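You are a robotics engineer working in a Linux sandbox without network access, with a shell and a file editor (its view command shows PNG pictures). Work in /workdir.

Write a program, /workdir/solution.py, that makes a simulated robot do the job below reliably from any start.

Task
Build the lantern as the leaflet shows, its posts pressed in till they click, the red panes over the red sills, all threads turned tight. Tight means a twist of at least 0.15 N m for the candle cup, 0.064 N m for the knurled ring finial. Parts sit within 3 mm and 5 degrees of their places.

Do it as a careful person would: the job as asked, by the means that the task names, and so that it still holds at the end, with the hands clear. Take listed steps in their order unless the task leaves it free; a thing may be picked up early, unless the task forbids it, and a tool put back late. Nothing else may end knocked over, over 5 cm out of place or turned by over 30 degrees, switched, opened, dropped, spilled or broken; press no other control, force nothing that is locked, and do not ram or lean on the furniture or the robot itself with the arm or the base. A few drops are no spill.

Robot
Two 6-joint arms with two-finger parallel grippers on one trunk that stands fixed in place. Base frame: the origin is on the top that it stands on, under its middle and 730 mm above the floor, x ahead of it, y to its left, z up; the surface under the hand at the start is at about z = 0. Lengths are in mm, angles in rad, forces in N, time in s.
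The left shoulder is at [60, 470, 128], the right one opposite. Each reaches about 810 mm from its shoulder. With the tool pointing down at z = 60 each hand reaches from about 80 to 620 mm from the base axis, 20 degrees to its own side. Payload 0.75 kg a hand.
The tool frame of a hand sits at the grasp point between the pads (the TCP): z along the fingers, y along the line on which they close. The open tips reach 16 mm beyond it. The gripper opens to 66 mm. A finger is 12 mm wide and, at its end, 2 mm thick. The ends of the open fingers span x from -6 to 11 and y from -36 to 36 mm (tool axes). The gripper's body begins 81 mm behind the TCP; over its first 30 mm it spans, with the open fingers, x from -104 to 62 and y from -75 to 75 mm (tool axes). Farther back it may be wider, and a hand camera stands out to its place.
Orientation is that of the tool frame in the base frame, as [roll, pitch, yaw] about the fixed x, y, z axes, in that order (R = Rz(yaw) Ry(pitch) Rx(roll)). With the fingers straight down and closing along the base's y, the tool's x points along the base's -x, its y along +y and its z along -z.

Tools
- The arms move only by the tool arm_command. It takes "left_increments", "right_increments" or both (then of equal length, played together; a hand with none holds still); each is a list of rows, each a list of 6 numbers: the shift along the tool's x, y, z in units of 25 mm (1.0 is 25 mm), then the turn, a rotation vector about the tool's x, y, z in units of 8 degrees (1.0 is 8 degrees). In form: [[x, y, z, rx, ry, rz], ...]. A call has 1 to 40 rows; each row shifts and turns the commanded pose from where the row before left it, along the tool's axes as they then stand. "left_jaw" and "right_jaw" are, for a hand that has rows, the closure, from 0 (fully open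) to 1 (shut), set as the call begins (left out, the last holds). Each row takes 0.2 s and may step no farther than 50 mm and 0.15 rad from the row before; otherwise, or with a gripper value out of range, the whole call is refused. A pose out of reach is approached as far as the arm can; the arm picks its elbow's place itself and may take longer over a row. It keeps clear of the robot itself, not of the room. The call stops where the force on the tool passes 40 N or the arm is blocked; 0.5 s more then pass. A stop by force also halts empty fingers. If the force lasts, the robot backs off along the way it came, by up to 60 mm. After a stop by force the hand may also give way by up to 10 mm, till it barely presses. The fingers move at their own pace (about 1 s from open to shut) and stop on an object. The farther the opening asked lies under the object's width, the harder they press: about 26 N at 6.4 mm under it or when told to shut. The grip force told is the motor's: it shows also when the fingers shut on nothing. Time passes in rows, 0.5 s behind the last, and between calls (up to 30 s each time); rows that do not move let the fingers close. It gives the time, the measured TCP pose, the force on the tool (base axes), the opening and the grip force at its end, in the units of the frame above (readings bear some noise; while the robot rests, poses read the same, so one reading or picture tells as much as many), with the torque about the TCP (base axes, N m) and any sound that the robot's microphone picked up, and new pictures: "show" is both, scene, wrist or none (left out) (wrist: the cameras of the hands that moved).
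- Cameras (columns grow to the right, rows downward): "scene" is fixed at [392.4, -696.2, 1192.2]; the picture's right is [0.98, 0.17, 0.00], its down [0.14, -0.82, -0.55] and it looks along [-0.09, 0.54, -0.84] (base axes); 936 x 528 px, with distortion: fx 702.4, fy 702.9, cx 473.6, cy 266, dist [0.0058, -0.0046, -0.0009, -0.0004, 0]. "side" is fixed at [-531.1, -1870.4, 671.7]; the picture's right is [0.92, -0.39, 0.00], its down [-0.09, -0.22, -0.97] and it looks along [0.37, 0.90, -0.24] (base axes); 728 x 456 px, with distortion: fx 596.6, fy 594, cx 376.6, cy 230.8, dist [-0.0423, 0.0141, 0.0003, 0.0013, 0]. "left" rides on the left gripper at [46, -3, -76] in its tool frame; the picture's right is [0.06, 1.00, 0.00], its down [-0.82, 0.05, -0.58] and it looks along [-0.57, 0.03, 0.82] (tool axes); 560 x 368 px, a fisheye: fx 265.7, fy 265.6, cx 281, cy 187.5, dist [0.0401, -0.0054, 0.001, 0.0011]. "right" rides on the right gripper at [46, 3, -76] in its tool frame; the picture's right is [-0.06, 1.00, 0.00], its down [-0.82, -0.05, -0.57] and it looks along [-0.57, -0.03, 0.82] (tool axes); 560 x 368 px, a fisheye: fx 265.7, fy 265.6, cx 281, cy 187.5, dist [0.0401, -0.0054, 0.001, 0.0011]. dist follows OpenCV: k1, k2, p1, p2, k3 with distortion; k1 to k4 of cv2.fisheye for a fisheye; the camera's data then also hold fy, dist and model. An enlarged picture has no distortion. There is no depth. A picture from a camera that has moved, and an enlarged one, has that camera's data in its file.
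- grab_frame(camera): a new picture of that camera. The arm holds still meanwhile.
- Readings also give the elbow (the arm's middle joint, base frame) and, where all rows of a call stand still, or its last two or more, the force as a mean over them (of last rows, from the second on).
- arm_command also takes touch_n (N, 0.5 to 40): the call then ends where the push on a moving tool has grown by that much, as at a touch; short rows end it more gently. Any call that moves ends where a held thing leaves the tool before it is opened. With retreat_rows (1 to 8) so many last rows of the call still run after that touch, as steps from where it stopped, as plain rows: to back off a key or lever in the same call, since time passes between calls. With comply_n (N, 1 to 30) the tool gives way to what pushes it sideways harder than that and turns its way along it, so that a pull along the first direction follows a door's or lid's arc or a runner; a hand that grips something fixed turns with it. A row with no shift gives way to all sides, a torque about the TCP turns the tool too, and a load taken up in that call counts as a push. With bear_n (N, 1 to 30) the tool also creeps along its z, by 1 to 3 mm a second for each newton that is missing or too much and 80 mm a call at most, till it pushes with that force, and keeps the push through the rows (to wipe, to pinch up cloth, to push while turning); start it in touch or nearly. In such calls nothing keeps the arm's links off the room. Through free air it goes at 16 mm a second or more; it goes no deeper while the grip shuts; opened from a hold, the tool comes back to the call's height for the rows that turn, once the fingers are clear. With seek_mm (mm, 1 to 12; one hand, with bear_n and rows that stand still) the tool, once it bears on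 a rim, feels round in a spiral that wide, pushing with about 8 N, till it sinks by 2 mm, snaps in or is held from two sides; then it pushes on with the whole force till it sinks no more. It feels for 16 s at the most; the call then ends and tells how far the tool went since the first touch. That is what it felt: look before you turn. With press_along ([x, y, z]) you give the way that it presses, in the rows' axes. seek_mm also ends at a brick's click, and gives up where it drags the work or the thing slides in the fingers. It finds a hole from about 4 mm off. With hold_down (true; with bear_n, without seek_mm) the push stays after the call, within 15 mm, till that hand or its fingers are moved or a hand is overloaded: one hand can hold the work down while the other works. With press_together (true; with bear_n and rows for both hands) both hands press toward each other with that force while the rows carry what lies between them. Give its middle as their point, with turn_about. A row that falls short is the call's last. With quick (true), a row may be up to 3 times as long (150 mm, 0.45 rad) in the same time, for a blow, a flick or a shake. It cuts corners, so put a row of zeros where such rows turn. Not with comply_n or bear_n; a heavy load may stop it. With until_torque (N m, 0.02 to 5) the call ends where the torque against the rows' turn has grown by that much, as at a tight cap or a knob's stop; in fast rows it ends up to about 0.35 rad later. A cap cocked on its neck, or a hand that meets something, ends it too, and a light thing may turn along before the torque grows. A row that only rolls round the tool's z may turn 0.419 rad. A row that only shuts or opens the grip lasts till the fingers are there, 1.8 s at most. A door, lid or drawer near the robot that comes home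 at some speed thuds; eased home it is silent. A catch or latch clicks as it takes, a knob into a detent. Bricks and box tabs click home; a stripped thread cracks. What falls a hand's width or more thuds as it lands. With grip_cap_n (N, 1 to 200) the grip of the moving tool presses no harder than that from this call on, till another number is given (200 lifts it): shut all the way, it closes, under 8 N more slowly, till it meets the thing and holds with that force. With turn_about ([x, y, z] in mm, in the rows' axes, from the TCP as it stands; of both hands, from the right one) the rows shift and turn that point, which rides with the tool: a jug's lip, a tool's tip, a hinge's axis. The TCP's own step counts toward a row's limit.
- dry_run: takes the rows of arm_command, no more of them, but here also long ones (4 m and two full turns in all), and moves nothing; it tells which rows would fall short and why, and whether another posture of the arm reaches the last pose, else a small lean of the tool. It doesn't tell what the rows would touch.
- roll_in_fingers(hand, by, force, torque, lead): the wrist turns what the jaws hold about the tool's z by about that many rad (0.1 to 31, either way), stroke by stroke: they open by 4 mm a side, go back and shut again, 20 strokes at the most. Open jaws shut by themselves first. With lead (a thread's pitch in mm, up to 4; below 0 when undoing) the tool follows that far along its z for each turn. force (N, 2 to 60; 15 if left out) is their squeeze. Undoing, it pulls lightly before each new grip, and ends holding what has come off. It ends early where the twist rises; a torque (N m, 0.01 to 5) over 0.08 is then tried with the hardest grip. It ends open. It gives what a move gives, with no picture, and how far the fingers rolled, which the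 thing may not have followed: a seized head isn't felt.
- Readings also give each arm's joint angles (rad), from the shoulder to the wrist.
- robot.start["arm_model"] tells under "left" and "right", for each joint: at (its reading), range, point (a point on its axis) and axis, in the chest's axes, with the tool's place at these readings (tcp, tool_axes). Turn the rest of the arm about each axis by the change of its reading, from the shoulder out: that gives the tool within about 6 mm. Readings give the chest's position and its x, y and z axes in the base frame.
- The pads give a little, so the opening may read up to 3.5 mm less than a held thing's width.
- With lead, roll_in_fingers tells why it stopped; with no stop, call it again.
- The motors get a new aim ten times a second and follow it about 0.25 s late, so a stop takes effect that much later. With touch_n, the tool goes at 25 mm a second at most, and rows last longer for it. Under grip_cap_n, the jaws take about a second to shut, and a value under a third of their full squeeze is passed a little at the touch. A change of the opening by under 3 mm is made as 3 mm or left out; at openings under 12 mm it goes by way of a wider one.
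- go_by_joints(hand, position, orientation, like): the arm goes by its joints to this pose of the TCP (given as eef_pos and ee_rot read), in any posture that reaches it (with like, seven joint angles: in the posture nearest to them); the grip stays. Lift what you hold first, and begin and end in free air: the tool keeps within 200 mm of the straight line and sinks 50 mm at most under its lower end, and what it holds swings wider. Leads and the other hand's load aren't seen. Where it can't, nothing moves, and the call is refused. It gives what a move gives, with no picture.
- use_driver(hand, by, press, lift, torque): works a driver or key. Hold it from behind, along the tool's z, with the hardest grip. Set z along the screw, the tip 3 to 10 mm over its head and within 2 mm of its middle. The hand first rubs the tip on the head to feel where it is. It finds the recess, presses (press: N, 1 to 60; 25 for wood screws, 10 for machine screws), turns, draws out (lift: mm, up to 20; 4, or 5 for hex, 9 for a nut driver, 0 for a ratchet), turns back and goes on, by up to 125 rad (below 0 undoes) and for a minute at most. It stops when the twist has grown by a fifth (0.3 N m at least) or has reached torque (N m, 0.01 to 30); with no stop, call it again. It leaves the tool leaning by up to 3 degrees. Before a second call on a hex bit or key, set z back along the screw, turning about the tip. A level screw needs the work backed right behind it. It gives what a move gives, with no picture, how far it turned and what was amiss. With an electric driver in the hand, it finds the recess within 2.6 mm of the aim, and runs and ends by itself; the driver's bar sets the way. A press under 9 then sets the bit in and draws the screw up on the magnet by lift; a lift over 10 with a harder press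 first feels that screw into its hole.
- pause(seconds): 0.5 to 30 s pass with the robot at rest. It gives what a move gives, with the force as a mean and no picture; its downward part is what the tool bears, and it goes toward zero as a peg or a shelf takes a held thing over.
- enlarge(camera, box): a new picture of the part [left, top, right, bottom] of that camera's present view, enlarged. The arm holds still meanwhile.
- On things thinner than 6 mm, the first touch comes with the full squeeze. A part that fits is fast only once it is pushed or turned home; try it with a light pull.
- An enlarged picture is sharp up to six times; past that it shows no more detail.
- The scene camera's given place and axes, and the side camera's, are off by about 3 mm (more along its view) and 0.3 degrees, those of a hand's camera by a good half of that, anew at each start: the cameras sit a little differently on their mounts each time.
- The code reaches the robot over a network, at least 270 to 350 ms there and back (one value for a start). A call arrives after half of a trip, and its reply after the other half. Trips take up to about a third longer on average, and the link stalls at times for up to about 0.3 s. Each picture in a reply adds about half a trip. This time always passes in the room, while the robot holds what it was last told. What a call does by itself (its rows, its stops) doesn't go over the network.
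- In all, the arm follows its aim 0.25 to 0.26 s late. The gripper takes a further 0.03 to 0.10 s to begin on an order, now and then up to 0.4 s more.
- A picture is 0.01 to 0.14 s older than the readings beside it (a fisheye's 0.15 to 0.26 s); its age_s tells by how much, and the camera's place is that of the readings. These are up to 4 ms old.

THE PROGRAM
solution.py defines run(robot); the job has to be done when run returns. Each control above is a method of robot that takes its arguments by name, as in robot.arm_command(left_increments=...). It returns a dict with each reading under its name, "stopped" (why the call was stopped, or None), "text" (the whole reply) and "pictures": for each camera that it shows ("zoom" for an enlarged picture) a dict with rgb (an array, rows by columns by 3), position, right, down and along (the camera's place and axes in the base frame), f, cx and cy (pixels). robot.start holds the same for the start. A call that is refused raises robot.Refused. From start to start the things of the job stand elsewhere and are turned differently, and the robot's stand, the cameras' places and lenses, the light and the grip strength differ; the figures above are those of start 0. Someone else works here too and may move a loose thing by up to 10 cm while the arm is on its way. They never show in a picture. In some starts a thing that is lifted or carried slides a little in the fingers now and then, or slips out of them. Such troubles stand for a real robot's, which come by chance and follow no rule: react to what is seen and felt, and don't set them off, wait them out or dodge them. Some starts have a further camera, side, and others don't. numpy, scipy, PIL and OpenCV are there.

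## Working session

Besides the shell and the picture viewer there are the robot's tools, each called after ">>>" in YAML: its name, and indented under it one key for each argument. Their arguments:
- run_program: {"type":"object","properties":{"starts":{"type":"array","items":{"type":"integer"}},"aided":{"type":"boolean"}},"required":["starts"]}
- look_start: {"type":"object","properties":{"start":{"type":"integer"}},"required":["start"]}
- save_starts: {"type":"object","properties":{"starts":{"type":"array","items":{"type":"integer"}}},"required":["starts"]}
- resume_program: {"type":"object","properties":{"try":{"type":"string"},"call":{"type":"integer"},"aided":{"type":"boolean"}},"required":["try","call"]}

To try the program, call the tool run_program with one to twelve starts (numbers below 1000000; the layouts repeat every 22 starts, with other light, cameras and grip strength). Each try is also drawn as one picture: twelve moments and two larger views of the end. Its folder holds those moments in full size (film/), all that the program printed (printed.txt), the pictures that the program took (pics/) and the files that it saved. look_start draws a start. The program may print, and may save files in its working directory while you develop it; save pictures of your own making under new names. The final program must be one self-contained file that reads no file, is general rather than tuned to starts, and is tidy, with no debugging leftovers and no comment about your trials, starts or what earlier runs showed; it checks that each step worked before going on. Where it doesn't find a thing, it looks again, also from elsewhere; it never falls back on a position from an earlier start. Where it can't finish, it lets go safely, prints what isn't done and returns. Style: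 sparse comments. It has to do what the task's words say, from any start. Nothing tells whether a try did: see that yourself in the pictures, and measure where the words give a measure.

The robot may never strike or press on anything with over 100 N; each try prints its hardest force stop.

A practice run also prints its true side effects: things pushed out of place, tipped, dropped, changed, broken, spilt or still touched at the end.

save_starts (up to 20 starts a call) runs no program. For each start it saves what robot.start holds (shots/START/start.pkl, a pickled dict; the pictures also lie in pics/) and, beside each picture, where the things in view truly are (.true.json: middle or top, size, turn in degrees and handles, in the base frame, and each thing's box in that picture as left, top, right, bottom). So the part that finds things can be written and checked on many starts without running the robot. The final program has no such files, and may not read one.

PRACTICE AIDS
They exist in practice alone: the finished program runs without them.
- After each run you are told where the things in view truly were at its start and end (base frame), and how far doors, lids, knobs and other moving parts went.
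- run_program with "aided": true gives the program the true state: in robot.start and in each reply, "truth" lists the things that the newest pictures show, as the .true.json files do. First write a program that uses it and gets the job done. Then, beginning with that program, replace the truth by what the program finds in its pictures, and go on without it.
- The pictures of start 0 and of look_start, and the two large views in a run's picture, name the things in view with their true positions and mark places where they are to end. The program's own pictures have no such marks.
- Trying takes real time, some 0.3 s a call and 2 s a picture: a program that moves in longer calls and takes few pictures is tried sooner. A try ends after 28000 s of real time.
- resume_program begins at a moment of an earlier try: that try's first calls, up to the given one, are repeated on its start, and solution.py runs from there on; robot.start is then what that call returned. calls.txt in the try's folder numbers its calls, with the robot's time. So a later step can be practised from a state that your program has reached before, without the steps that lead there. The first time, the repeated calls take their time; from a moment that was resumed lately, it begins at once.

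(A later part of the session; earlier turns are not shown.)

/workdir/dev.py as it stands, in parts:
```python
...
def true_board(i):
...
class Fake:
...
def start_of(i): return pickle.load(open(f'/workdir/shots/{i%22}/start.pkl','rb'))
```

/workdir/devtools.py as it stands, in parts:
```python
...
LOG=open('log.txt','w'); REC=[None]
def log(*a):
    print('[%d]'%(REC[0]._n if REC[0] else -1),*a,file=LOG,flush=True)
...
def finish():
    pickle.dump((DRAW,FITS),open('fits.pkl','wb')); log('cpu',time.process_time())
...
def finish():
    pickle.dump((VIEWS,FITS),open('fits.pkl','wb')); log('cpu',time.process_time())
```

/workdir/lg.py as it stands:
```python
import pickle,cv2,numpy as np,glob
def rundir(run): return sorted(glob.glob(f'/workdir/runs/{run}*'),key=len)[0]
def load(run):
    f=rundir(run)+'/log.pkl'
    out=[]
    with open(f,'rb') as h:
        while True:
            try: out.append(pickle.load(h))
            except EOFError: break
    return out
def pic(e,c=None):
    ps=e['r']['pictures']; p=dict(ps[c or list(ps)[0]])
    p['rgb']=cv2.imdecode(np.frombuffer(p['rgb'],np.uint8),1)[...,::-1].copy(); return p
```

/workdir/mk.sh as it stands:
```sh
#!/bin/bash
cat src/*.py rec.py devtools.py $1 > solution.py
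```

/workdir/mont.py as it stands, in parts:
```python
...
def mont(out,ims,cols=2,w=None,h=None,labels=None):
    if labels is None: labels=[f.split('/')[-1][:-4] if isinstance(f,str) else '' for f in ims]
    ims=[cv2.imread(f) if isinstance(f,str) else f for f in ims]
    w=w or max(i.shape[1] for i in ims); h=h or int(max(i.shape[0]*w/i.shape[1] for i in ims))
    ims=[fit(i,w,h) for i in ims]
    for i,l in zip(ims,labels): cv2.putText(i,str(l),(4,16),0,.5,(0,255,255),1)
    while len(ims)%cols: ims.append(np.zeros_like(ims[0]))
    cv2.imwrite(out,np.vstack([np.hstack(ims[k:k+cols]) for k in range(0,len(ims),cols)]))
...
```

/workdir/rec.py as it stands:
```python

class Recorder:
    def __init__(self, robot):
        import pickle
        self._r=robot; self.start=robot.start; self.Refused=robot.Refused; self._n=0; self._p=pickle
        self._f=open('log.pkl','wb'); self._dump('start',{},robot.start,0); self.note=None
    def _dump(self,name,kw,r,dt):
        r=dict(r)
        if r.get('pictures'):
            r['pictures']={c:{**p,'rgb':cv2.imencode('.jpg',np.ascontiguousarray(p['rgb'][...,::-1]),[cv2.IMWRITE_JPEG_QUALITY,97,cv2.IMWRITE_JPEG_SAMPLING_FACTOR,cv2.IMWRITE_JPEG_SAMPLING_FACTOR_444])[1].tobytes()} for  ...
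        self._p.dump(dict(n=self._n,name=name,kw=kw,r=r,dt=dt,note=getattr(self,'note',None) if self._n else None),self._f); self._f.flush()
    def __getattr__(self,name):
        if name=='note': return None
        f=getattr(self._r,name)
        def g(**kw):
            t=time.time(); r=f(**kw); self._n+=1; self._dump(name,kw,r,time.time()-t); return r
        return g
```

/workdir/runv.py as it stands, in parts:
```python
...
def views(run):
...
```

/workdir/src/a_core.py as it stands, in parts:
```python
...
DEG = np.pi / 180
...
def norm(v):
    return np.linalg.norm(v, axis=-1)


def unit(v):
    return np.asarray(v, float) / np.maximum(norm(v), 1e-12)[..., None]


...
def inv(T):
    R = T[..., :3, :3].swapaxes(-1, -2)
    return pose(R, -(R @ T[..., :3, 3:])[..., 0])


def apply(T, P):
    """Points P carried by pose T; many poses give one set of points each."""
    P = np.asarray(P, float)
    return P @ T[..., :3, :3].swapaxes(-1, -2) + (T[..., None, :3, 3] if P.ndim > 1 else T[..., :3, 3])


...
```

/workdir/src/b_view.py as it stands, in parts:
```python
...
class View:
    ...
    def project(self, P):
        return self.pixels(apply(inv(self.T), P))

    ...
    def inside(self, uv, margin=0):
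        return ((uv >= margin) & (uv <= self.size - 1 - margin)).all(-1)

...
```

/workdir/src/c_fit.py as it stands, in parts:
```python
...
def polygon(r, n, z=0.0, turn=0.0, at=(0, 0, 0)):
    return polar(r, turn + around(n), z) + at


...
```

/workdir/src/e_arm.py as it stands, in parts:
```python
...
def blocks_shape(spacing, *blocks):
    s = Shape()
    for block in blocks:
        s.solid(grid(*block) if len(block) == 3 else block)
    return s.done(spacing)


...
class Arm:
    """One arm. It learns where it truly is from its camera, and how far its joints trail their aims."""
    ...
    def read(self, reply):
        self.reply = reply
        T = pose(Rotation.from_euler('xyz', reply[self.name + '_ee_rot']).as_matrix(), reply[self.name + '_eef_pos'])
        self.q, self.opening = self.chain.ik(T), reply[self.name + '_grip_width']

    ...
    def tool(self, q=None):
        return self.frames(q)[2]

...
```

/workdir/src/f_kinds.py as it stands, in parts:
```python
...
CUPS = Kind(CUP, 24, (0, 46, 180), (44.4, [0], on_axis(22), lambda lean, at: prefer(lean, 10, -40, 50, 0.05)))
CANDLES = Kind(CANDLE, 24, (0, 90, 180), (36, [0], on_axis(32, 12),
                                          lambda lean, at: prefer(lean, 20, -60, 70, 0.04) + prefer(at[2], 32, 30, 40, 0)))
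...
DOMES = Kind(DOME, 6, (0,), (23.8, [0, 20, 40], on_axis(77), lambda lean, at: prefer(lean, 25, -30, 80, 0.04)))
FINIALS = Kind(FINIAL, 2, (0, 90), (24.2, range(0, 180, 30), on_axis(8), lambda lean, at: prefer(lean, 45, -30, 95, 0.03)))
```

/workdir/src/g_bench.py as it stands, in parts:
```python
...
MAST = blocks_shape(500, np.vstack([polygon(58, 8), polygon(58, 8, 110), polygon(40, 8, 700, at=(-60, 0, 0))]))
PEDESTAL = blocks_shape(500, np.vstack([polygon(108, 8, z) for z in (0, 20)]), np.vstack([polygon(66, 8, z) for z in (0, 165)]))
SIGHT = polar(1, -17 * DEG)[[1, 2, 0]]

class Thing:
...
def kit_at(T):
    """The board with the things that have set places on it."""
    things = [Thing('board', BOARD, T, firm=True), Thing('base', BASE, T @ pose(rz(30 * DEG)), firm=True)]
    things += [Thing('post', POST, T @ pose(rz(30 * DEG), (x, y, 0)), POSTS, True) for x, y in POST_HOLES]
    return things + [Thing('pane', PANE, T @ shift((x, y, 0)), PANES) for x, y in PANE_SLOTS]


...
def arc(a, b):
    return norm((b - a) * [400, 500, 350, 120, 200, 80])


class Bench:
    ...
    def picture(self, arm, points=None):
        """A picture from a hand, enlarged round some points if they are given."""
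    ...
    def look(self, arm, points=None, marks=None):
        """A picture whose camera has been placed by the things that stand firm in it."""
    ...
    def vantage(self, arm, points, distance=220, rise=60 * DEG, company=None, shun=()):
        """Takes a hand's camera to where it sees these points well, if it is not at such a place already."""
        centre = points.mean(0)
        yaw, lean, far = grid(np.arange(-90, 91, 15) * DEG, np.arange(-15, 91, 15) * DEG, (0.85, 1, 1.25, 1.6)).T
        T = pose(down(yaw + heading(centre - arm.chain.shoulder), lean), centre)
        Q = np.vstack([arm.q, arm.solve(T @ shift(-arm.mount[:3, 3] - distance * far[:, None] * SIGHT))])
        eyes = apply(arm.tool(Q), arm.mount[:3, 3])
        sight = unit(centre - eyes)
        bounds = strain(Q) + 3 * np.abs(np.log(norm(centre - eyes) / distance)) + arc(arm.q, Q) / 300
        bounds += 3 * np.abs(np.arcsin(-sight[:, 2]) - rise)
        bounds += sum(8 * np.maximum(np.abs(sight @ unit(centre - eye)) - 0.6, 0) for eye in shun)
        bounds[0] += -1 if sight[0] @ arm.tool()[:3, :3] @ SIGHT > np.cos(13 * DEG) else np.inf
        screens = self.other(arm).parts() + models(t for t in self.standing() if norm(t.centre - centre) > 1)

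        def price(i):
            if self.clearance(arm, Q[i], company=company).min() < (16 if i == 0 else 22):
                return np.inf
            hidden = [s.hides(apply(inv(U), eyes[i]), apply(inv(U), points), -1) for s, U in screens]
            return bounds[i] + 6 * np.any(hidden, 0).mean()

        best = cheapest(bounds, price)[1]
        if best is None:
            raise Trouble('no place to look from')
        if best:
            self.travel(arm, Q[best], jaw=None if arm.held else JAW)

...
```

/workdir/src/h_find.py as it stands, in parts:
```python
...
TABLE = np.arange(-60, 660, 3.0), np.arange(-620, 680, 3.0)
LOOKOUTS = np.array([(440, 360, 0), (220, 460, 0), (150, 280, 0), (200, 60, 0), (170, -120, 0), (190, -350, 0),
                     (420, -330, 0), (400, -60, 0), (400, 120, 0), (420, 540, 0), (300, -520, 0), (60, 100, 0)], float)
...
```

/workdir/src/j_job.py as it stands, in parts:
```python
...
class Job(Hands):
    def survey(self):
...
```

View /workdir/v/a.png

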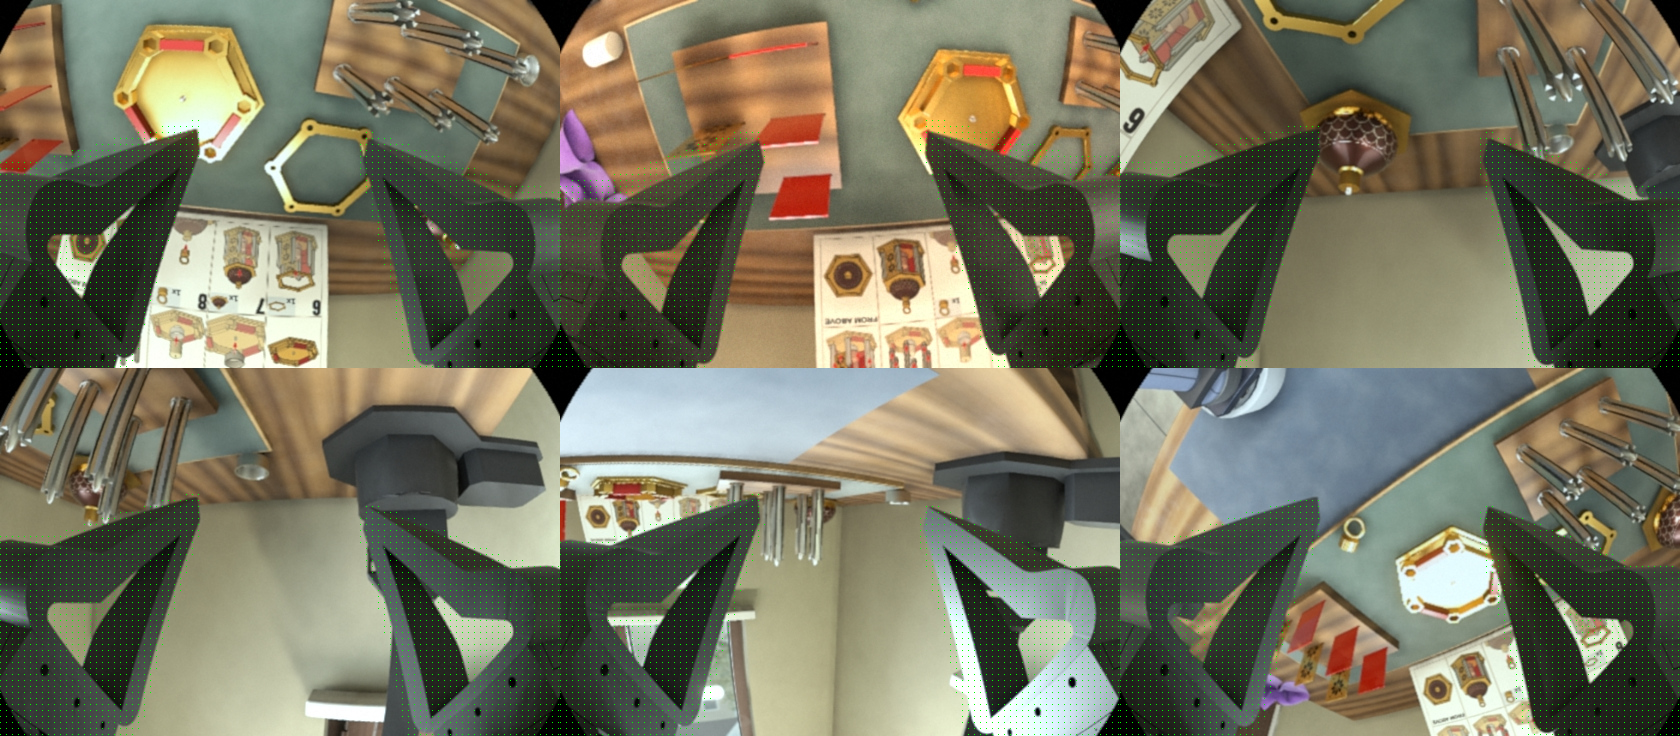

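```bash
cd /workdir && export OMP_NUM_THREADS=1 OPENBLAS_NUM_THREADS=1 && python - <<'E'
s=open('src/g_bench.py').read()
s=s.replace("np.arange(-15, 91, 15) * DEG, (0.85","np.arange(-60, 91, 15) * DEG, (0.85")
s=s.replace("+ arc(arm.q, Q) / 300\n        bounds += 3 * np.abs(np.arcsin(-sight[:, 2]) - rise)","+ arc(arm.q, Q) / 400\n        bounds += 10 * (np.arcsin(-sight[:, 2]) - rise) ** 2")
open('src/g_bench.py','w').write(s)
E
cat > t4.py <<'E'
from dev import *
def follow(self,path,pace=26,push=None,jaw=None,**k):
    self.q=np.array(path[-1]); self.opening=self.opening if jaw is None else jaw; self.n=len(path); return True
Arm.follow=follow
for i in map(int,sys.argv[1:]):
    j=Job(Fake(start_of(i))); B=true_board(i); j.things=kit_at(B); s='%2d %s'%(i,B[:2,3].round()); t=time.time()
    for at in LOOKOUTS:
        arm=j.arms[int(at[1]<0)]
        try: j.vantage(arm,polygon(60,8,20,at=at),290,75*DEG); e=apply(arm.tool(),arm.mount[:3,3])-at; s+=' %d/%d/%d'%(np.arcsin(unit(e)[2])/DEG,norm(e),arm.n)
        except Trouble as e: s+=' [%s]'%str(e)[:10]
    print(s,'%.0fs'%(time.time()-t),flush=True)
E
python t4.py 0 1 2 3 6 14 18
```

```text
 0 [360. 104.] 74/309/1 77/309/1 77/309/1 74/309/1 77/309/1 77/309/1 74/309/1 74/309/1 74/309/1 77/309/1 77/309/1 77/309/1 1s
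 1 [383.  17.] 77/309/1 30/372/2 64/264/1 74/309/1 77/309/1 77/309/1 74/309/1 74/309/1 74/309/1 63/307/1 77/309/1 77/309/1 1s
 2 [369.  61.] 74/309/1 77/309/1 77/309/1 74/309/1 77/309/1 77/309/1 74/309/1 74/309/1 74/309/3 77/309/1 77/309/1 77/309/1 1s
 3 [378. -18.] 77/309/1 49/304/3 64/264/1 74/309/1 77/309/1 77/309/1 74/309/1 74/309/1 74/309/3 63/380/1 77/309/1 77/309/1 2s
 6 [357.  32.] 77/309/3 30/372/2 64/264/1 74/309/1 77/309/1 77/309/1 74/309/1 74/309/1 74/309/2 64/264/1 77/309/1 77/309/2 2s
14 [351.   2.] 77/309/1 16/295/4 64/264/3 74/309/1 74/309/1 77/309/1 74/309/1 74/309/1 74/309/1 49/261/1 77/309/1 77/309/2 3s
18 [354.  23.] 74/309/1 77/309/1 77/309/1 74/309/1 77/309/1 77/309/1 74/309/1 74/309/1 74/309/1 77/309/1 77/309/1 77/309/1 0s
```

```bash
cd /workdir && export OMP_NUM_THREADS=1 OPENBLAS_NUM_THREADS=1 && python - <<'E'
s=open('src/g_bench.py').read()
s=s.replace("""PEDESTAL = blocks_shape(500, np.vstack([polygon(108, 8, z) for z in (0, 20)]), np.vstack([polygon(66, 8, z) for z in (0, 165)]))
""","""PEDESTAL = blocks_shape(500, np.vstack([polygon(108, 8, z) for z in (0, 20)]), ((-205, -70), (-50, 50), (0, 70)),
                        np.vstack([polygon(66, 8, z) for z in (0, 165)]))
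""")
open('src/g_bench.py','w').write(s)
s=open('src/h_find.py').read()
s=s.replace("(440, 360, 0), (220, 460, 0), (150, 280, 0), (200, 60, 0)","(440, 400, 0), (290, 430, 0), (170, 290, 0), (200, 70, 0)")
open('src/h_find.py','w').write(s)
E
cat > exp9.py <<'E'

def run(robot):
    robot=Recorder(robot); REC[0]=robot
    try: body(robot)
    except Exception: traceback.print_exc(file=LOG); LOG.flush(); print(traceback.format_exc()[-300:])
    finish()
def body(robot):
    j=Job(robot); j.survey(); L,R=j.arms
    loose=[Thing(n,k.shape,None,k) for n,k in (('dome',DOMES),('candle',CANDLES),('cup',CUPS),('finial',FINIALS))]
    for at in LOOKOUTS[:6]:
        arm=j.arms[int(at[1]<0)]
        try: j.vantage(arm,polygon(60,8,20,at=at),290,75*DEG)
        except Trouble: continue
        view=j.look(arm)
        r=robot._r.pause(seconds=0.5) if 0 else None
        for t in loose:
            for x in LAST[0].get('truth',[]) if isinstance(LAST[0].get('truth'),list) else LAST[0].get('truth',{}).get('things',[]):
                if x['name'].endswith(t.name) and 'centre' in x:
                    c=np.array(x['centre'],float); h=0.6*norm(t.shape.high-t.shape.low)*0.8
                    if view.inside(view.project(c),12) and apply(inv(view.T),c)[2]>0.5*norm(c-view.T[:3,3]):
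                        keep=LAST[0]; z=j.picture(arm,c+h*np.r_[np.eye(3),-np.eye(3)]); LAST[0]=keep; log('ZOOM',t.name,c)
E
python - <<'E'
s=open('/workdir/rec.py').read()
s=s.replace("class Recorder:","LAST=[None]\nclass Recorder:").replace("self._n+=1;","self._n+=1; LAST[0]=r;")
open('/workdir/rec.py','w').write(s)
E
./mk.sh exp9.py; python -c "
import json,glob
print(open(glob.glob('shots/3/pics/*left*.true.json')[0]).read()[:700])"
```

```text
{"time_s": 0.0, "things": [{"name": "red glass pane", "centre": [260.0, -203.0, 60.0], "size": [58.0, 2.0, 100.0], "yaw": -98.0, "tilt": 2, "foot_top_z": [10.0, 110.0], "box": [-17, 7, 47, 57]}, {"name": "brass flower panel", "centre": [247.0, -292.0, 60.0], "size": [58.0, 2.0, 100.0], "yaw": -98.0, "tilt": 2, "foot_top_z": [10.0, 110.0]}, {"name": "red glass pane", "centre": [334.0, -214.0, 60.0], "size": [58.0, 2.0, 100.0], "yaw": -98.0, "tilt": 2, "foot_top_z": [10.0, 110.0], "box": [-30, 80, 46, 120]}, {"name": "brass flower panel", "centre": [322.0, -303.0, 60.0], "size": [58.0, 2.0, 100.0], "yaw": -98.0, "tilt": 2, "foot_top_z": [10.0, 110.0], "box": [-28, 81, 4, 104]}, {"name": "red g
```

>>> run_program:
  starts: [0,1,2,3,6,7,9,11,14,16]
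  aided: true

```text
start 0: the program ran to its end; ended at 34 s after 21 calls; force stops 0; side effects: none; picture: runs/013_start0/film.png
truly, at the start (base frame, mm): red glass pane middle [281.0, -101.0, 60.0], turned -87.0 degrees; brass flower panel middle [286.0, -191.0, 60.0], turned -87.0 degrees; red glass pane middle [356.0, -97.0, 60.0], turned -87.0 degrees; brass flower panel middle [361.0, -187.0, 60.0], turned -87.0 degrees; red glass pane middle [430.0, -92.0, 60.0], turned -87.0 degrees; brass flower panel middle [436.0, -182.0, 60.0], turned -87.0 degrees; pillar candle middle [239.0, -332.0, 23.0], turned -111.0 degrees; crown ring middle [427.0, 286.0, 15.0], turned -87.0 degrees; lantern dome middle [380.0, 527.0, 55.0], turned -167.0 degrees; fluted post middle [235.0, 262.0, 73.0], turned -87.0 degrees; fluted post middle [232.0, 322.0, 73.0], turned -87.0 degrees; fluted post middle [228.0, 381.0, 73.0], turned -87.0 degrees; fluted post middle [300.0, 266.0, 73.0], turned -87.0 degrees; fluted post middle [297.0, 326.0, 73.0], turned -87.0 degrees; fluted post middle [293.0, 385.0, 73.0], turned -87.0 degrees; candle cup middle [90.0, 333.0, 15.0], turned 16.0 degrees
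truly, at the end (base frame, mm): red glass pane middle [281.0, -101.0, 60.0], turned -87.0 degrees; brass flower panel middle [286.0, -191.0, 60.0], turned -87.0 degrees; red glass pane middle [356.0, -97.0, 60.0], turned -87.0 degrees; brass flower panel middle [361.0, -187.0, 60.0], turned -87.0 degrees; red glass pane middle [430.0, -92.0, 60.0], turned -87.0 degrees; brass flower panel middle [436.0, -182.0, 60.0], turned -87.0 degrees; pillar candle middle [239.0, -332.0, 23.0], turned -111.0 degrees; crown ring middle [427.0, 286.0, 15.0], turned -87.0 degrees; lantern dome middle [380.0, 527.0, 55.0], turned -167.0 degrees; fluted post middle [235.0, 262.0, 73.0], turned -87.0 degrees; fluted post middle [232.0, 322.0, 73.0], turned -87.0 degrees; fluted post middle [228.0, 381.0, 73.0], turned -87.0 degrees; fluted post middle [300.0, 266.0, 73.0], turned -87.0 degrees; fluted post middle [297.0, 326.0, 73.0], turned -87.0 degrees; fluted post middle [293.0, 385.0, 73.0], turned -87.0 degrees; candle cup middle [90.0, 333.0, 15.0], turned 16.0 degrees

start 1: the program ran to its end; ended at 42 s after 24 calls; force stops 0; side effects: none; picture: runs/013_start1/film.png
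truly, at the start (base frame, mm): red glass pane middle [289.0, -181.0, 60.0], turned -91.0 degrees; brass flower panel middle [288.0, -271.0, 60.0], turned -91.0 degrees; red glass pane middle [364.0, -182.0, 60.0], turned -91.0 degrees; brass flower panel middle [363.0, -272.0, 60.0], turned -91.0 degrees; red glass pane middle [439.0, -183.0, 60.0], turned -91.0 degrees; brass flower panel middle [438.0, -273.0, 60.0], turned -91.0 degrees; pillar candle middle [230.0, -428.0, 18.0], turned 177.0 degrees; crown ring middle [464.0, 194.0, 15.0], turned -91.0 degrees; lantern dome middle [510.0, 395.0, 57.0], turned -47.0 degrees; fluted post middle [271.0, 184.0, 73.0], turned -91.0 degrees; fluted post middle [272.0, 244.0, 73.0], turned -91.0 degrees; fluted post middle [273.0, 304.0, 73.0], turned -91.0 degrees; fluted post middle [336.0, 183.0, 73.0], turned -91.0 degrees; fluted post middle [337.0, 243.0, 73.0], turned -91.0 degrees; fluted post middle [337.0, 303.0, 73.0], turned -91.0 degrees; candle cup middle [256.0, 443.0, 15.0], turned -81.0 degrees
truly, at the end (base frame, mm): red glass pane middle [289.0, -181.0, 60.0], turned -91.0 degrees; brass flower panel middle [288.0, -271.0, 60.0], turned -91.0 degrees; red glass pane middle [364.0, -182.0, 60.0], turned -91.0 degrees; brass flower panel middle [363.0, -272.0, 60.0], turned -91.0 degrees; red glass pane middle [439.0, -183.0, 60.0], turned -91.0 degrees; brass flower panel middle [438.0, -273.0, 60.0], turned -91.0 degrees; pillar candle middle [230.0, -428.0, 18.0], turned 177.0 degrees; crown ring middle [464.0, 194.0, 15.0], turned -91.0 degrees; lantern dome middle [510.0, 395.0, 57.0], turned -47.0 degrees; fluted post middle [271.0, 184.0, 73.0], turned -91.0 degrees; fluted post middle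 [272.0, 244.0, 73.0], turned -91.0 degrees; fluted post middle [273.0, 304.0, 73.0], turned -91.0 degrees; fluted post middle [336.0, 183.0, 73.0], turned -91.0 degrees; fluted post middle [337.0, 243.0, 73.0], turned -91.0 degrees; fluted post middle [337.0, 303.0, 73.0], turned -91.0 degrees; candle cup middle [256.0, 443.0, 15.0], turned -81.0 degrees

start 2: the program ran to its end; ended at 38 s after 22 calls; force stops 0; side effects: none; picture: runs/013_start2/film.png
truly, at the start (base frame, mm): red glass pane middle [270.0, -135.0, 60.0], turned -92.0 degrees; brass flower panel middle [266.0, -225.0, 60.0], turned -92.0 degrees; red glass pane middle [345.0, -138.0, 60.0], turned -92.0 degrees; brass flower panel middle [341.0, -228.0, 60.0], turned -92.0 degrees; red glass pane middle [420.0, -141.0, 60.0], turned -92.0 degrees; brass flower panel middle [416.0, -231.0, 60.0], turned -92.0 degrees; pillar candle middle [135.0, -329.0, 18.0], turned 90.0 degrees; crown ring middle [454.0, 236.0, 15.0], turned -92.0 degrees; lantern dome middle [458.0, 479.0, 55.0], turned -13.0 degrees; fluted post middle [261.0, 231.0, 73.0], turned -92.0 degrees; fluted post middle [264.0, 291.0, 73.0], turned -92.0 degrees; fluted post middle [266.0, 351.0, 73.0], turned -92.0 degrees; fluted post middle [326.0, 228.0, 73.0], turned -92.0 degrees; fluted post middle [328.0, 288.0, 73.0], turned -92.0 degrees; fluted post middle [331.0, 348.0, 73.0], turned -92.0 degrees; candle cup middle [216.0, 492.0, 15.0], turned 153.0 degrees
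truly, at the end (base frame, mm): red glass pane middle [270.0, -135.0, 60.0], turned -92.0 degrees; brass flower panel middle [266.0, -225.0, 60.0], turned -92.0 degrees; red glass pane middle [345.0, -138.0, 60.0], turned -92.0 degrees; brass flower panel middle [341.0, -228.0, 60.0], turned -92.0 degrees; red glass pane middle [420.0, -141.0, 60.0], turned -92.0 degrees; brass flower panel middle [416.0, -231.0, 60.0], turned -92.0 degrees; pillar candle middle [135.0, -329.0, 18.0], turned 90.0 degrees; crown ring middle [454.0, 236.0, 15.0], turned -92.0 degrees; lantern dome middle [458.0, 479.0, 55.0], turned -13.0 degrees; fluted post middle [261.0, 231.0, 73.0], turned -92.0 degrees; fluted post middle [264.0, 291.0, 73.0], turned -92.0 degrees; fluted post middle [266.0, 351.0, 73.0], turned -92.0 degrees; fluted post middle [326.0, 228.0, 73.0], turned -92.0 degrees; fluted post middle [328.0, 288.0, 73.0], turned -92.0 degrees; fluted post middle [331.0, 348.0, 73.0], turned -92.0 degrees; candle cup middle [216.0, 492.0, 15.0], turned 153.0 degrees

start 3: the program ran to its end; ended at 46 s after 21 calls; force stops 0; side effects: none; picture: runs/013_start3/film.png
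truly, at the start (base frame, mm): red glass pane middle [260.0, -203.0, 60.0], turned -98.0 degrees; brass flower panel middle [247.0, -292.0, 60.0], turned -98.0 degrees; red glass pane middle [334.0, -214.0, 60.0], turned -98.0 degrees; brass flower panel middle [322.0, -303.0, 60.0], turned -98.0 degrees; red glass pane middle [408.0, -224.0, 60.0], turned -98.0 degrees; brass flower panel middle [396.0, -313.0, 60.0], turned -98.0 degrees; pillar candle middle [195.0, -441.0, 23.0], turned -121.0 degrees; crown ring middle [480.0, 147.0, 15.0], turned -98.0 degrees; lantern dome middle [547.0, 385.0, 55.0], turned -33.0 degrees; fluted post middle [287.0, 161.0, 73.0], turned -98.0 degrees; fluted post middle [296.0, 221.0, 73.0], turned -98.0 degrees; fluted post middle [304.0, 280.0, 73.0], turned -98.0 degrees; fluted post middle [352.0, 152.0, 73.0], turned -98.0 degrees; fluted post middle [360.0, 212.0, 73.0], turned -98.0 degrees; fluted post middle [368.0, 271.0, 73.0], turned -98.0 degrees; candle cup middle [211.0, 464.0, 15.0], turned 100.0 degrees
truly, at the end (base frame, mm): red glass pane middle [260.0, -203.0, 60.0], turned -98.0 degrees; brass flower panel middle [247.0, -292.0, 60.0], turned -98.0 degrees; red glass pane middle [334.0, -214.0, 60.0], turned -98.0 degrees; brass flower panel middle [322.0, -303.0, 60.0], turned -98.0 degrees; red glass pane middle [408.0, -224.0, 60.0], turned -98.0 degrees; brass flower panel middle [396.0, -313.0, 60.0], turned -98.0 degrees; pillar candle middle [195.0, -441.0, 23.0], turned -121.0 degrees; crown ring middle [480.0, 147.0, 15.0], turned -98.0 degrees; lantern dome middle [547.0, 385.0, 55.0], turned -33.0 degrees; fluted post middle [287.0, 161.0, 73.0], turned -98.0 degrees; fluted post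 middle [296.0, 221.0, 73.0], turned -98.0 degrees; fluted post middle [304.0, 280.0, 73.0], turned -98.0 degrees; fluted post middle [352.0, 152.0, 73.0], turned -98.0 degrees; fluted post middle [360.0, 212.0, 73.0], turned -98.0 degrees; fluted post middle [368.0, 271.0, 73.0], turned -98.0 degrees; candle cup middle [211.0, 464.0, 15.0], turned 100.0 degrees

start 6: the program ran to its end; ended at 45 s after 24 calls; force stops 0; side effects: none; picture: runs/013_start6/film.png
truly, at the start (base frame, mm): red glass pane middle [272.0, -171.0, 60.0], turned -88.0 degrees; brass flower panel middle [275.0, -261.0, 60.0], turned -88.0 degrees; red glass pane middle [347.0, -169.0, 60.0], turned -88.0 degrees; brass flower panel middle [350.0, -259.0, 60.0], turned -88.0 degrees; red glass pane middle [422.0, -166.0, 60.0], turned -88.0 degrees; brass flower panel middle [425.0, -256.0, 60.0], turned -88.0 degrees; pillar candle middle [152.0, -320.0, 18.0], turned 90.0 degrees; crown ring middle [429.0, 212.0, 15.0], turned -88.0 degrees; lantern dome middle [318.0, 447.0, 55.0], turned 126.0 degrees; fluted post middle [237.0, 193.0, 73.0], turned -88.0 degrees; fluted post middle [235.0, 253.0, 73.0], turned -88.0 degrees; fluted post middle [233.0, 312.0, 73.0], turned -88.0 degrees; fluted post middle [302.0, 195.0, 73.0], turned -88.0 degrees; fluted post middle [300.0, 255.0, 73.0], turned -88.0 degrees; fluted post middle [298.0, 315.0, 73.0], turned -88.0 degrees; candle cup middle [143.0, 327.0, 15.0], turned -12.0 degrees
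truly, at the end (base frame, mm): red glass pane middle [272.0, -171.0, 60.0], turned -88.0 degrees; brass flower panel middle [275.0, -261.0, 60.0], turned -88.0 degrees; red glass pane middle [347.0, -169.0, 60.0], turned -88.0 degrees; brass flower panel middle [350.0, -259.0, 60.0], turned -88.0 degrees; red glass pane middle [422.0, -166.0, 60.0], turned -88.0 degrees; brass flower panel middle [425.0, -256.0, 60.0], turned -88.0 degrees; pillar candle middle [152.0, -320.0, 18.0], turned 90.0 degrees; crown ring middle [429.0, 212.0, 15.0], turned -88.0 degrees; lantern dome middle [318.0, 447.0, 55.0], turned 126.0 degrees; fluted post middle [237.0, 193.0, 73.0], turned -88.0 degrees; fluted post middle [235.0, 253.0, 73.0], turned -88.0 degrees; fluted post middle [233.0, 312.0, 73.0], turned -88.0 degrees; fluted post middle [302.0, 195.0, 73.0], turned -88.0 degrees; fluted post middle [300.0, 255.0, 73.0], turned -88.0 degrees; fluted post middle [298.0, 315.0, 73.0], turned -88.0 degrees; candle cup middle [143.0, 327.0, 15.0], turned -12.0 degrees

start 7: the program ran to its end; ended at 40 s after 21 calls; force stops 0; side effects: none; picture: runs/013_start7/film.png
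truly, at the start (base frame, mm): red glass pane middle [273.0, -142.0, 60.0], turned -93.0 degrees; brass flower panel middle [268.0, -231.0, 60.0], turned -93.0 degrees; red glass pane middle [348.0, -146.0, 60.0], turned -93.0 degrees; brass flower panel middle [343.0, -236.0, 60.0], turned -93.0 degrees; red glass pane middle [423.0, -150.0, 60.0], turned -93.0 degrees; brass flower panel middle [418.0, -240.0, 60.0], turned -93.0 degrees; pillar candle middle [205.0, -374.0, 23.0], turned 59.0 degrees; crown ring middle [463.0, 227.0, 15.0], turned -93.0 degrees; lantern dome middle [507.0, 455.0, 57.0], turned 92.0 degrees; fluted post middle [270.0, 224.0, 73.0], turned -93.0 degrees; fluted post middle [273.0, 284.0, 73.0], turned -93.0 degrees; fluted post middle [276.0, 344.0, 73.0], turned -93.0 degrees; fluted post middle [335.0, 221.0, 73.0], turned -93.0 degrees; fluted post middle [338.0, 280.0, 73.0], turned -93.0 degrees; fluted post middle [341.0, 340.0, 73.0], turned -93.0 degrees; candle cup middle [220.0, 460.0, 18.0], turned 18.0 degrees
truly, at the end (base frame, mm): red glass pane middle [273.0, -142.0, 60.0], turned -93.0 degrees; brass flower panel middle [268.0, -231.0, 60.0], turned -93.0 degrees; red glass pane middle [348.0, -146.0, 60.0], turned -93.0 degrees; brass flower panel middle [343.0, -236.0, 60.0], turned -93.0 degrees; red glass pane middle [423.0, -150.0, 60.0], turned -93.0 degrees; brass flower panel middle [418.0, -240.0, 60.0], turned -93.0 degrees; pillar candle middle [205.0, -374.0, 23.0], turned 59.0 degrees; crown ring middle [463.0, 227.0, 15.0], turned -93.0 degrees; lantern dome middle [507.0, 455.0, 57.0], turned 92.0 degrees; fluted post middle [270.0, 224.0, 73.0], turned -93.0 degrees; fluted post middle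 [273.0, 284.0, 73.0], turned -93.0 degrees; fluted post middle [276.0, 344.0, 73.0], turned -93.0 degrees; fluted post middle [335.0, 221.0, 73.0], turned -93.0 degrees; fluted post middle [338.0, 280.0, 73.0], turned -93.0 degrees; fluted post middle [341.0, 340.0, 73.0], turned -93.0 degrees; candle cup middle [220.0, 460.0, 18.0], turned 18.0 degrees

start 9: the program ran to its end; ended at 39 s after 22 calls; force stops 0; side effects: none; picture: runs/013_start9/film.png
truly, at the start (base frame, mm): red glass pane middle [294.0, -136.0, 60.0], turned -87.0 degrees; brass flower panel middle [298.0, -225.0, 60.0], turned -87.0 degrees; red glass pane middle [369.0, -132.0, 60.0], turned -87.0 degrees; brass flower panel middle [373.0, -222.0, 60.0], turned -87.0 degrees; red glass pane middle [443.0, -128.0, 60.0], turned -87.0 degrees; brass flower panel middle [448.0, -218.0, 60.0], turned -87.0 degrees; pillar candle middle [244.0, -224.0, 33.0], turned -90.0 degrees; crown ring middle [445.0, 250.0, 15.0], turned -87.0 degrees; lantern dome middle [482.0, 469.0, 54.0], turned -38.0 degrees; fluted post middle [252.0, 228.0, 73.0], turned -87.0 degrees; fluted post middle [250.0, 288.0, 73.0], turned -87.0 degrees; fluted post middle [247.0, 348.0, 73.0], turned -87.0 degrees; fluted post middle [317.0, 231.0, 73.0], turned -87.0 degrees; fluted post middle [315.0, 291.0, 73.0], turned -87.0 degrees; fluted post middle [312.0, 351.0, 73.0], turned -87.0 degrees; candle cup middle [98.0, 316.0, 15.0], turned 128.0 degrees
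truly, at the end (base frame, mm): red glass pane middle [294.0, -136.0, 60.0], turned -87.0 degrees; brass flower panel middle [298.0, -225.0, 60.0], turned -87.0 degrees; red glass pane middle [369.0, -132.0, 60.0], turned -87.0 degrees; brass flower panel middle [373.0, -222.0, 60.0], turned -87.0 degrees; red glass pane middle [443.0, -128.0, 60.0], turned -87.0 degrees; brass flower panel middle [448.0, -218.0, 60.0], turned -87.0 degrees; pillar candle middle [244.0, -224.0, 33.0], turned -90.0 degrees; crown ring middle [445.0, 250.0, 15.0], turned -87.0 degrees; lantern dome middle [482.0, 469.0, 54.0], turned -38.0 degrees; fluted post middle [252.0, 228.0, 73.0], turned -87.0 degrees; fluted post middle [250.0, 288.0, 73.0], turned -87.0 degrees; fluted post middle [247.0, 348.0, 73.0], turned -87.0 degrees; fluted post middle [317.0, 231.0, 73.0], turned -87.0 degrees; fluted post middle [315.0, 291.0, 73.0], turned -87.0 degrees; fluted post middle [312.0, 351.0, 73.0], turned -87.0 degrees; candle cup middle [98.0, 316.0, 15.0], turned 128.0 degrees

start 11: the program ran to its end; ended at 38 s after 22 calls; force stops 0; side effects: none; picture: runs/013_start11/film.png
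truly, at the start (base frame, mm): red glass pane middle [229.0, -168.0, 60.0], turned -92.0 degrees; brass flower panel middle [226.0, -258.0, 60.0], turned -92.0 degrees; red glass pane middle [303.0, -170.0, 60.0], turned -92.0 degrees; brass flower panel middle [301.0, -260.0, 60.0], turned -92.0 degrees; red glass pane middle [378.0, -172.0, 60.0], turned -92.0 degrees; brass flower panel middle [376.0, -262.0, 60.0], turned -92.0 degrees; pillar candle middle [112.0, -217.0, 18.0], turned -91.0 degrees; crown ring middle [408.0, 205.0, 15.0], turned -92.0 degrees; lantern dome middle [465.0, 409.0, 56.0], turned -87.0 degrees; fluted post middle [215.0, 197.0, 73.0], turned -92.0 degrees; fluted post middle [216.0, 257.0, 73.0], turned -92.0 degrees; fluted post middle [218.0, 317.0, 73.0], turned -92.0 degrees; fluted post middle [280.0, 195.0, 73.0], turned -92.0 degrees; fluted post middle [281.0, 255.0, 73.0], turned -92.0 degrees; fluted post middle [283.0, 315.0, 73.0], turned -92.0 degrees; candle cup middle [154.0, 360.0, 15.0], turned 88.0 degrees
truly, at the end (base frame, mm): red glass pane middle [229.0, -168.0, 60.0], turned -92.0 degrees; brass flower panel middle [226.0, -258.0, 60.0], turned -92.0 degrees; red glass pane middle [303.0, -170.0, 60.0], turned -92.0 degrees; brass flower panel middle [301.0, -260.0, 60.0], turned -92.0 degrees; red glass pane middle [378.0, -172.0, 60.0], turned -92.0 degrees; brass flower panel middle [376.0, -262.0, 60.0], turned -92.0 degrees; pillar candle middle [112.0, -217.0, 18.0], turned -91.0 degrees; crown ring middle [408.0, 205.0, 15.0], turned -92.0 degrees; lantern dome middle [465.0, 409.0, 56.0], turned -87.0 degrees; fluted post middle [215.0, 197.0, 73.0], turned -92.0 degrees; fluted post middle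 [216.0, 257.0, 73.0], turned -92.0 degrees; fluted post middle [218.0, 317.0, 73.0], turned -92.0 degrees; fluted post middle [280.0, 195.0, 73.0], turned -92.0 degrees; fluted post middle [281.0, 255.0, 73.0], turned -92.0 degrees; fluted post middle [283.0, 315.0, 73.0], turned -92.0 degrees; candle cup middle [154.0, 360.0, 15.0], turned 88.0 degrees

start 14: the program ran to its end; ended at 41 s after 24 calls; force stops 0; side effects: none; picture: runs/013_start14/film.png
truly, at the start (base frame, mm): red glass pane middle [251.0, -194.0, 60.0], turned -93.0 degrees; brass flower panel middle [247.0, -283.0, 60.0], turned -93.0 degrees; red glass pane middle [326.0, -197.0, 60.0], turned -93.0 degrees; brass flower panel middle [322.0, -287.0, 60.0], turned -93.0 degrees; red glass pane middle [401.0, -200.0, 60.0], turned -93.0 degrees; brass flower panel middle [397.0, -290.0, 60.0], turned -93.0 degrees; pillar candle middle [177.0, -339.0, 33.0], turned -163.0 degrees; crown ring middle [438.0, 176.0, 15.0], turned -93.0 degrees; lantern dome middle [480.0, 387.0, 57.0], turned 107.0 degrees; fluted post middle [244.0, 172.0, 73.0], turned -93.0 degrees; fluted post middle [247.0, 232.0, 73.0], turned -93.0 degrees; fluted post middle [250.0, 292.0, 73.0], turned -93.0 degrees; fluted post middle [309.0, 169.0, 73.0], turned -93.0 degrees; fluted post middle [312.0, 229.0, 73.0], turned -93.0 degrees; fluted post middle [315.0, 289.0, 73.0], turned -93.0 degrees; candle cup middle [186.0, 306.0, 15.0], turned -167.0 degrees
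truly, at the end (base frame, mm): red glass pane middle [251.0, -194.0, 60.0], turned -93.0 degrees; brass flower panel middle [247.0, -283.0, 60.0], turned -93.0 degrees; red glass pane middle [326.0, -197.0, 60.0], turned -93.0 degrees; brass flower panel middle [322.0, -287.0, 60.0], turned -93.0 degrees; red glass pane middle [401.0, -200.0, 60.0], turned -93.0 degrees; brass flower panel middle [397.0, -290.0, 60.0], turned -93.0 degrees; pillar candle middle [177.0, -339.0, 33.0], turned -163.0 degrees; crown ring middle [438.0, 176.0, 15.0], turned -93.0 degrees; lantern dome middle [480.0, 387.0, 57.0], turned 107.0 degrees; fluted post middle [244.0, 172.0, 73.0], turned -93.0 degrees; fluted post middle [247.0, 232.0, 73.0], turned -93.0 degrees; fluted post middle [250.0, 292.0, 73.0], turned -93.0 degrees; fluted post middle [309.0, 169.0, 73.0], turned -93.0 degrees; fluted post middle [312.0, 229.0, 73.0], turned -93.0 degrees; fluted post middle [315.0, 289.0, 73.0], turned -93.0 degrees; candle cup middle [186.0, 306.0, 15.0], turned -167.0 degrees

start 16: the program ran to its end; ended at 34 s after 22 calls; force stops 0; side effects: none; picture: runs/013_start16/film.png
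truly, at the start (base frame, mm): red glass pane middle [253.0, -121.0, 60.0], turned -89.0 degrees; brass flower panel middle [255.0, -211.0, 60.0], turned -89.0 degrees; red glass pane middle [328.0, -119.0, 60.0], turned -89.0 degrees; brass flower panel middle [330.0, -209.0, 60.0], turned -89.0 degrees; red glass pane middle [403.0, -117.0, 60.0], turned -89.0 degrees; brass flower panel middle [405.0, -207.0, 60.0], turned -89.0 degrees; pillar candle middle [216.0, -209.0, 33.0], turned 146.0 degrees; crown ring middle [413.0, 261.0, 15.0], turned -89.0 degrees; lantern dome middle [458.0, 509.0, 53.0], turned -52.0 degrees; fluted post middle [220.0, 244.0, 73.0], turned -89.0 degrees; fluted post middle [219.0, 304.0, 73.0], turned -89.0 degrees; fluted post middle [217.0, 364.0, 73.0], turned -89.0 degrees; fluted post middle [285.0, 245.0, 73.0], turned -89.0 degrees; fluted post middle [284.0, 305.0, 73.0], turned -89.0 degrees; fluted post middle [282.0, 365.0, 73.0], turned -89.0 degrees; candle cup middle [220.0, 471.0, 25.0], turned 39.0 degrees
truly, at the end (base frame, mm): red glass pane middle [253.0, -121.0, 60.0], turned -89.0 degrees; brass flower panel middle [255.0, -211.0, 60.0], turned -89.0 degrees; red glass pane middle [328.0, -119.0, 60.0], turned -89.0 degrees; brass flower panel middle [330.0, -209.0, 60.0], turned -89.0 degrees; red glass pane middle [403.0, -117.0, 60.0], turned -89.0 degrees; brass flower panel middle [405.0, -207.0, 60.0], turned -89.0 degrees; pillar candle middle [216.0, -209.0, 33.0], turned 146.0 degrees; crown ring middle [413.0, 261.0, 15.0], turned -89.0 degrees; lantern dome middle [458.0, 509.0, 53.0], turned -52.0 degrees; fluted post middle [220.0, 244.0, 73.0], turned -89.0 degrees; fluted post middle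 [219.0, 304.0, 73.0], turned -89.0 degrees; fluted post middle [217.0, 364.0, 73.0], turned -89.0 degrees; fluted post middle [285.0, 245.0, 73.0], turned -89.0 degrees; fluted post middle [284.0, 305.0, 73.0], turned -89.0 degrees; fluted post middle [282.0, 365.0, 73.0], turned -89.0 degrees; candle cup middle [220.0, 471.0, 25.0], turned 39.0 degrees
```

```bash
cd /workdir && export OMP_NUM_THREADS=1 OPENBLAS_NUM_THREADS=1 && grep -c ZOOM runs/013_start*/log.txt | tr '\n' ' '; grep -h look runs/013_start*/log.txt | awk '{print $5}' | tr '\n' ' '; python - <<'E'
from dev import *
from runv import views
L=load('013_start3')
for e in L[4:9]: print(e['n'],e['name'],type(e['r'].get('truth')),[ (t['name'],'centre' in t) for t in (e['r'].get('truth') or [])][-6:])
V=views('013_start3'); mont('v/a.png',[v.rgb[...,::-1].copy() for v in V.values()][2:],3,labels=list(V)[2:])
E
```

```text
runs/013_start0/log.txt:7 runs/013_start1/log.txt:10 runs/013_start11/log.txt:8 runs/013_start14/log.txt:10 runs/013_start16/log.txt:8 runs/013_start2/log.txt:8 runs/013_start3/log.txt:7 runs/013_start6/log.txt:10 runs/013_start7/log.txt:7 runs/013_start9/log.txt:8 0.82 0.76 0.72 0.74 0.77 0.75 0.88 0.88 0.70 0.68 0.72 0.82 0.72 0.64 0.80 0.75 0.84 0.80 0.80 0.80 0.74 0.80 0.85 0.91 0.77 0.73 0.80 0.81 0.78 0.70 0.81 0.90 0.78 0.74 0.76 0.71 0.70 0.69 0.90 0.86 0.70 0.78 0.74 0.75 0.72 0.72 0.88 0.88 0.72 0.76 0.88 0.72 0.72 0.72 0.65 0.87 0.81 0.77 0.80 0.78 0.80 0.71 0.85 0.86 0.75 0.69 0.76 0.71 0.74 0.79 0.85 0.81 0.75 0.80 0.82 0.86 0.79 0.79 0.86 0.92 4 grab_frame <class 'list'> [('fluted post', True), ('fluted post', True), ('fluted post', True), ('fluted post', True), ('fluted post', True), ('candle cup', True)]
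5 enlarge <class 'list'> [('fluted post', True), ('fluted post', True), ('fluted post', True), ('fluted post', True), ('fluted post', True), ('candle cup', True)]
6 arm_command <class 'list'> [('fluted post', True), ('fluted post', True), ('fluted post', True), ('fluted post', True), ('fluted post', True), ('candle cup', True)]
7 grab_frame <class 'list'> [('fluted post', True), ('fluted post', True), ('fluted post', True), ('fluted post', True), ('fluted post', True), ('candle cup', True)]
8 enlarge <class 'list'> [('fluted post', True), ('fluted post', True), ('fluted post', True), ('fluted post', True), ('fluted post', True), ('candle cup', True)]
```

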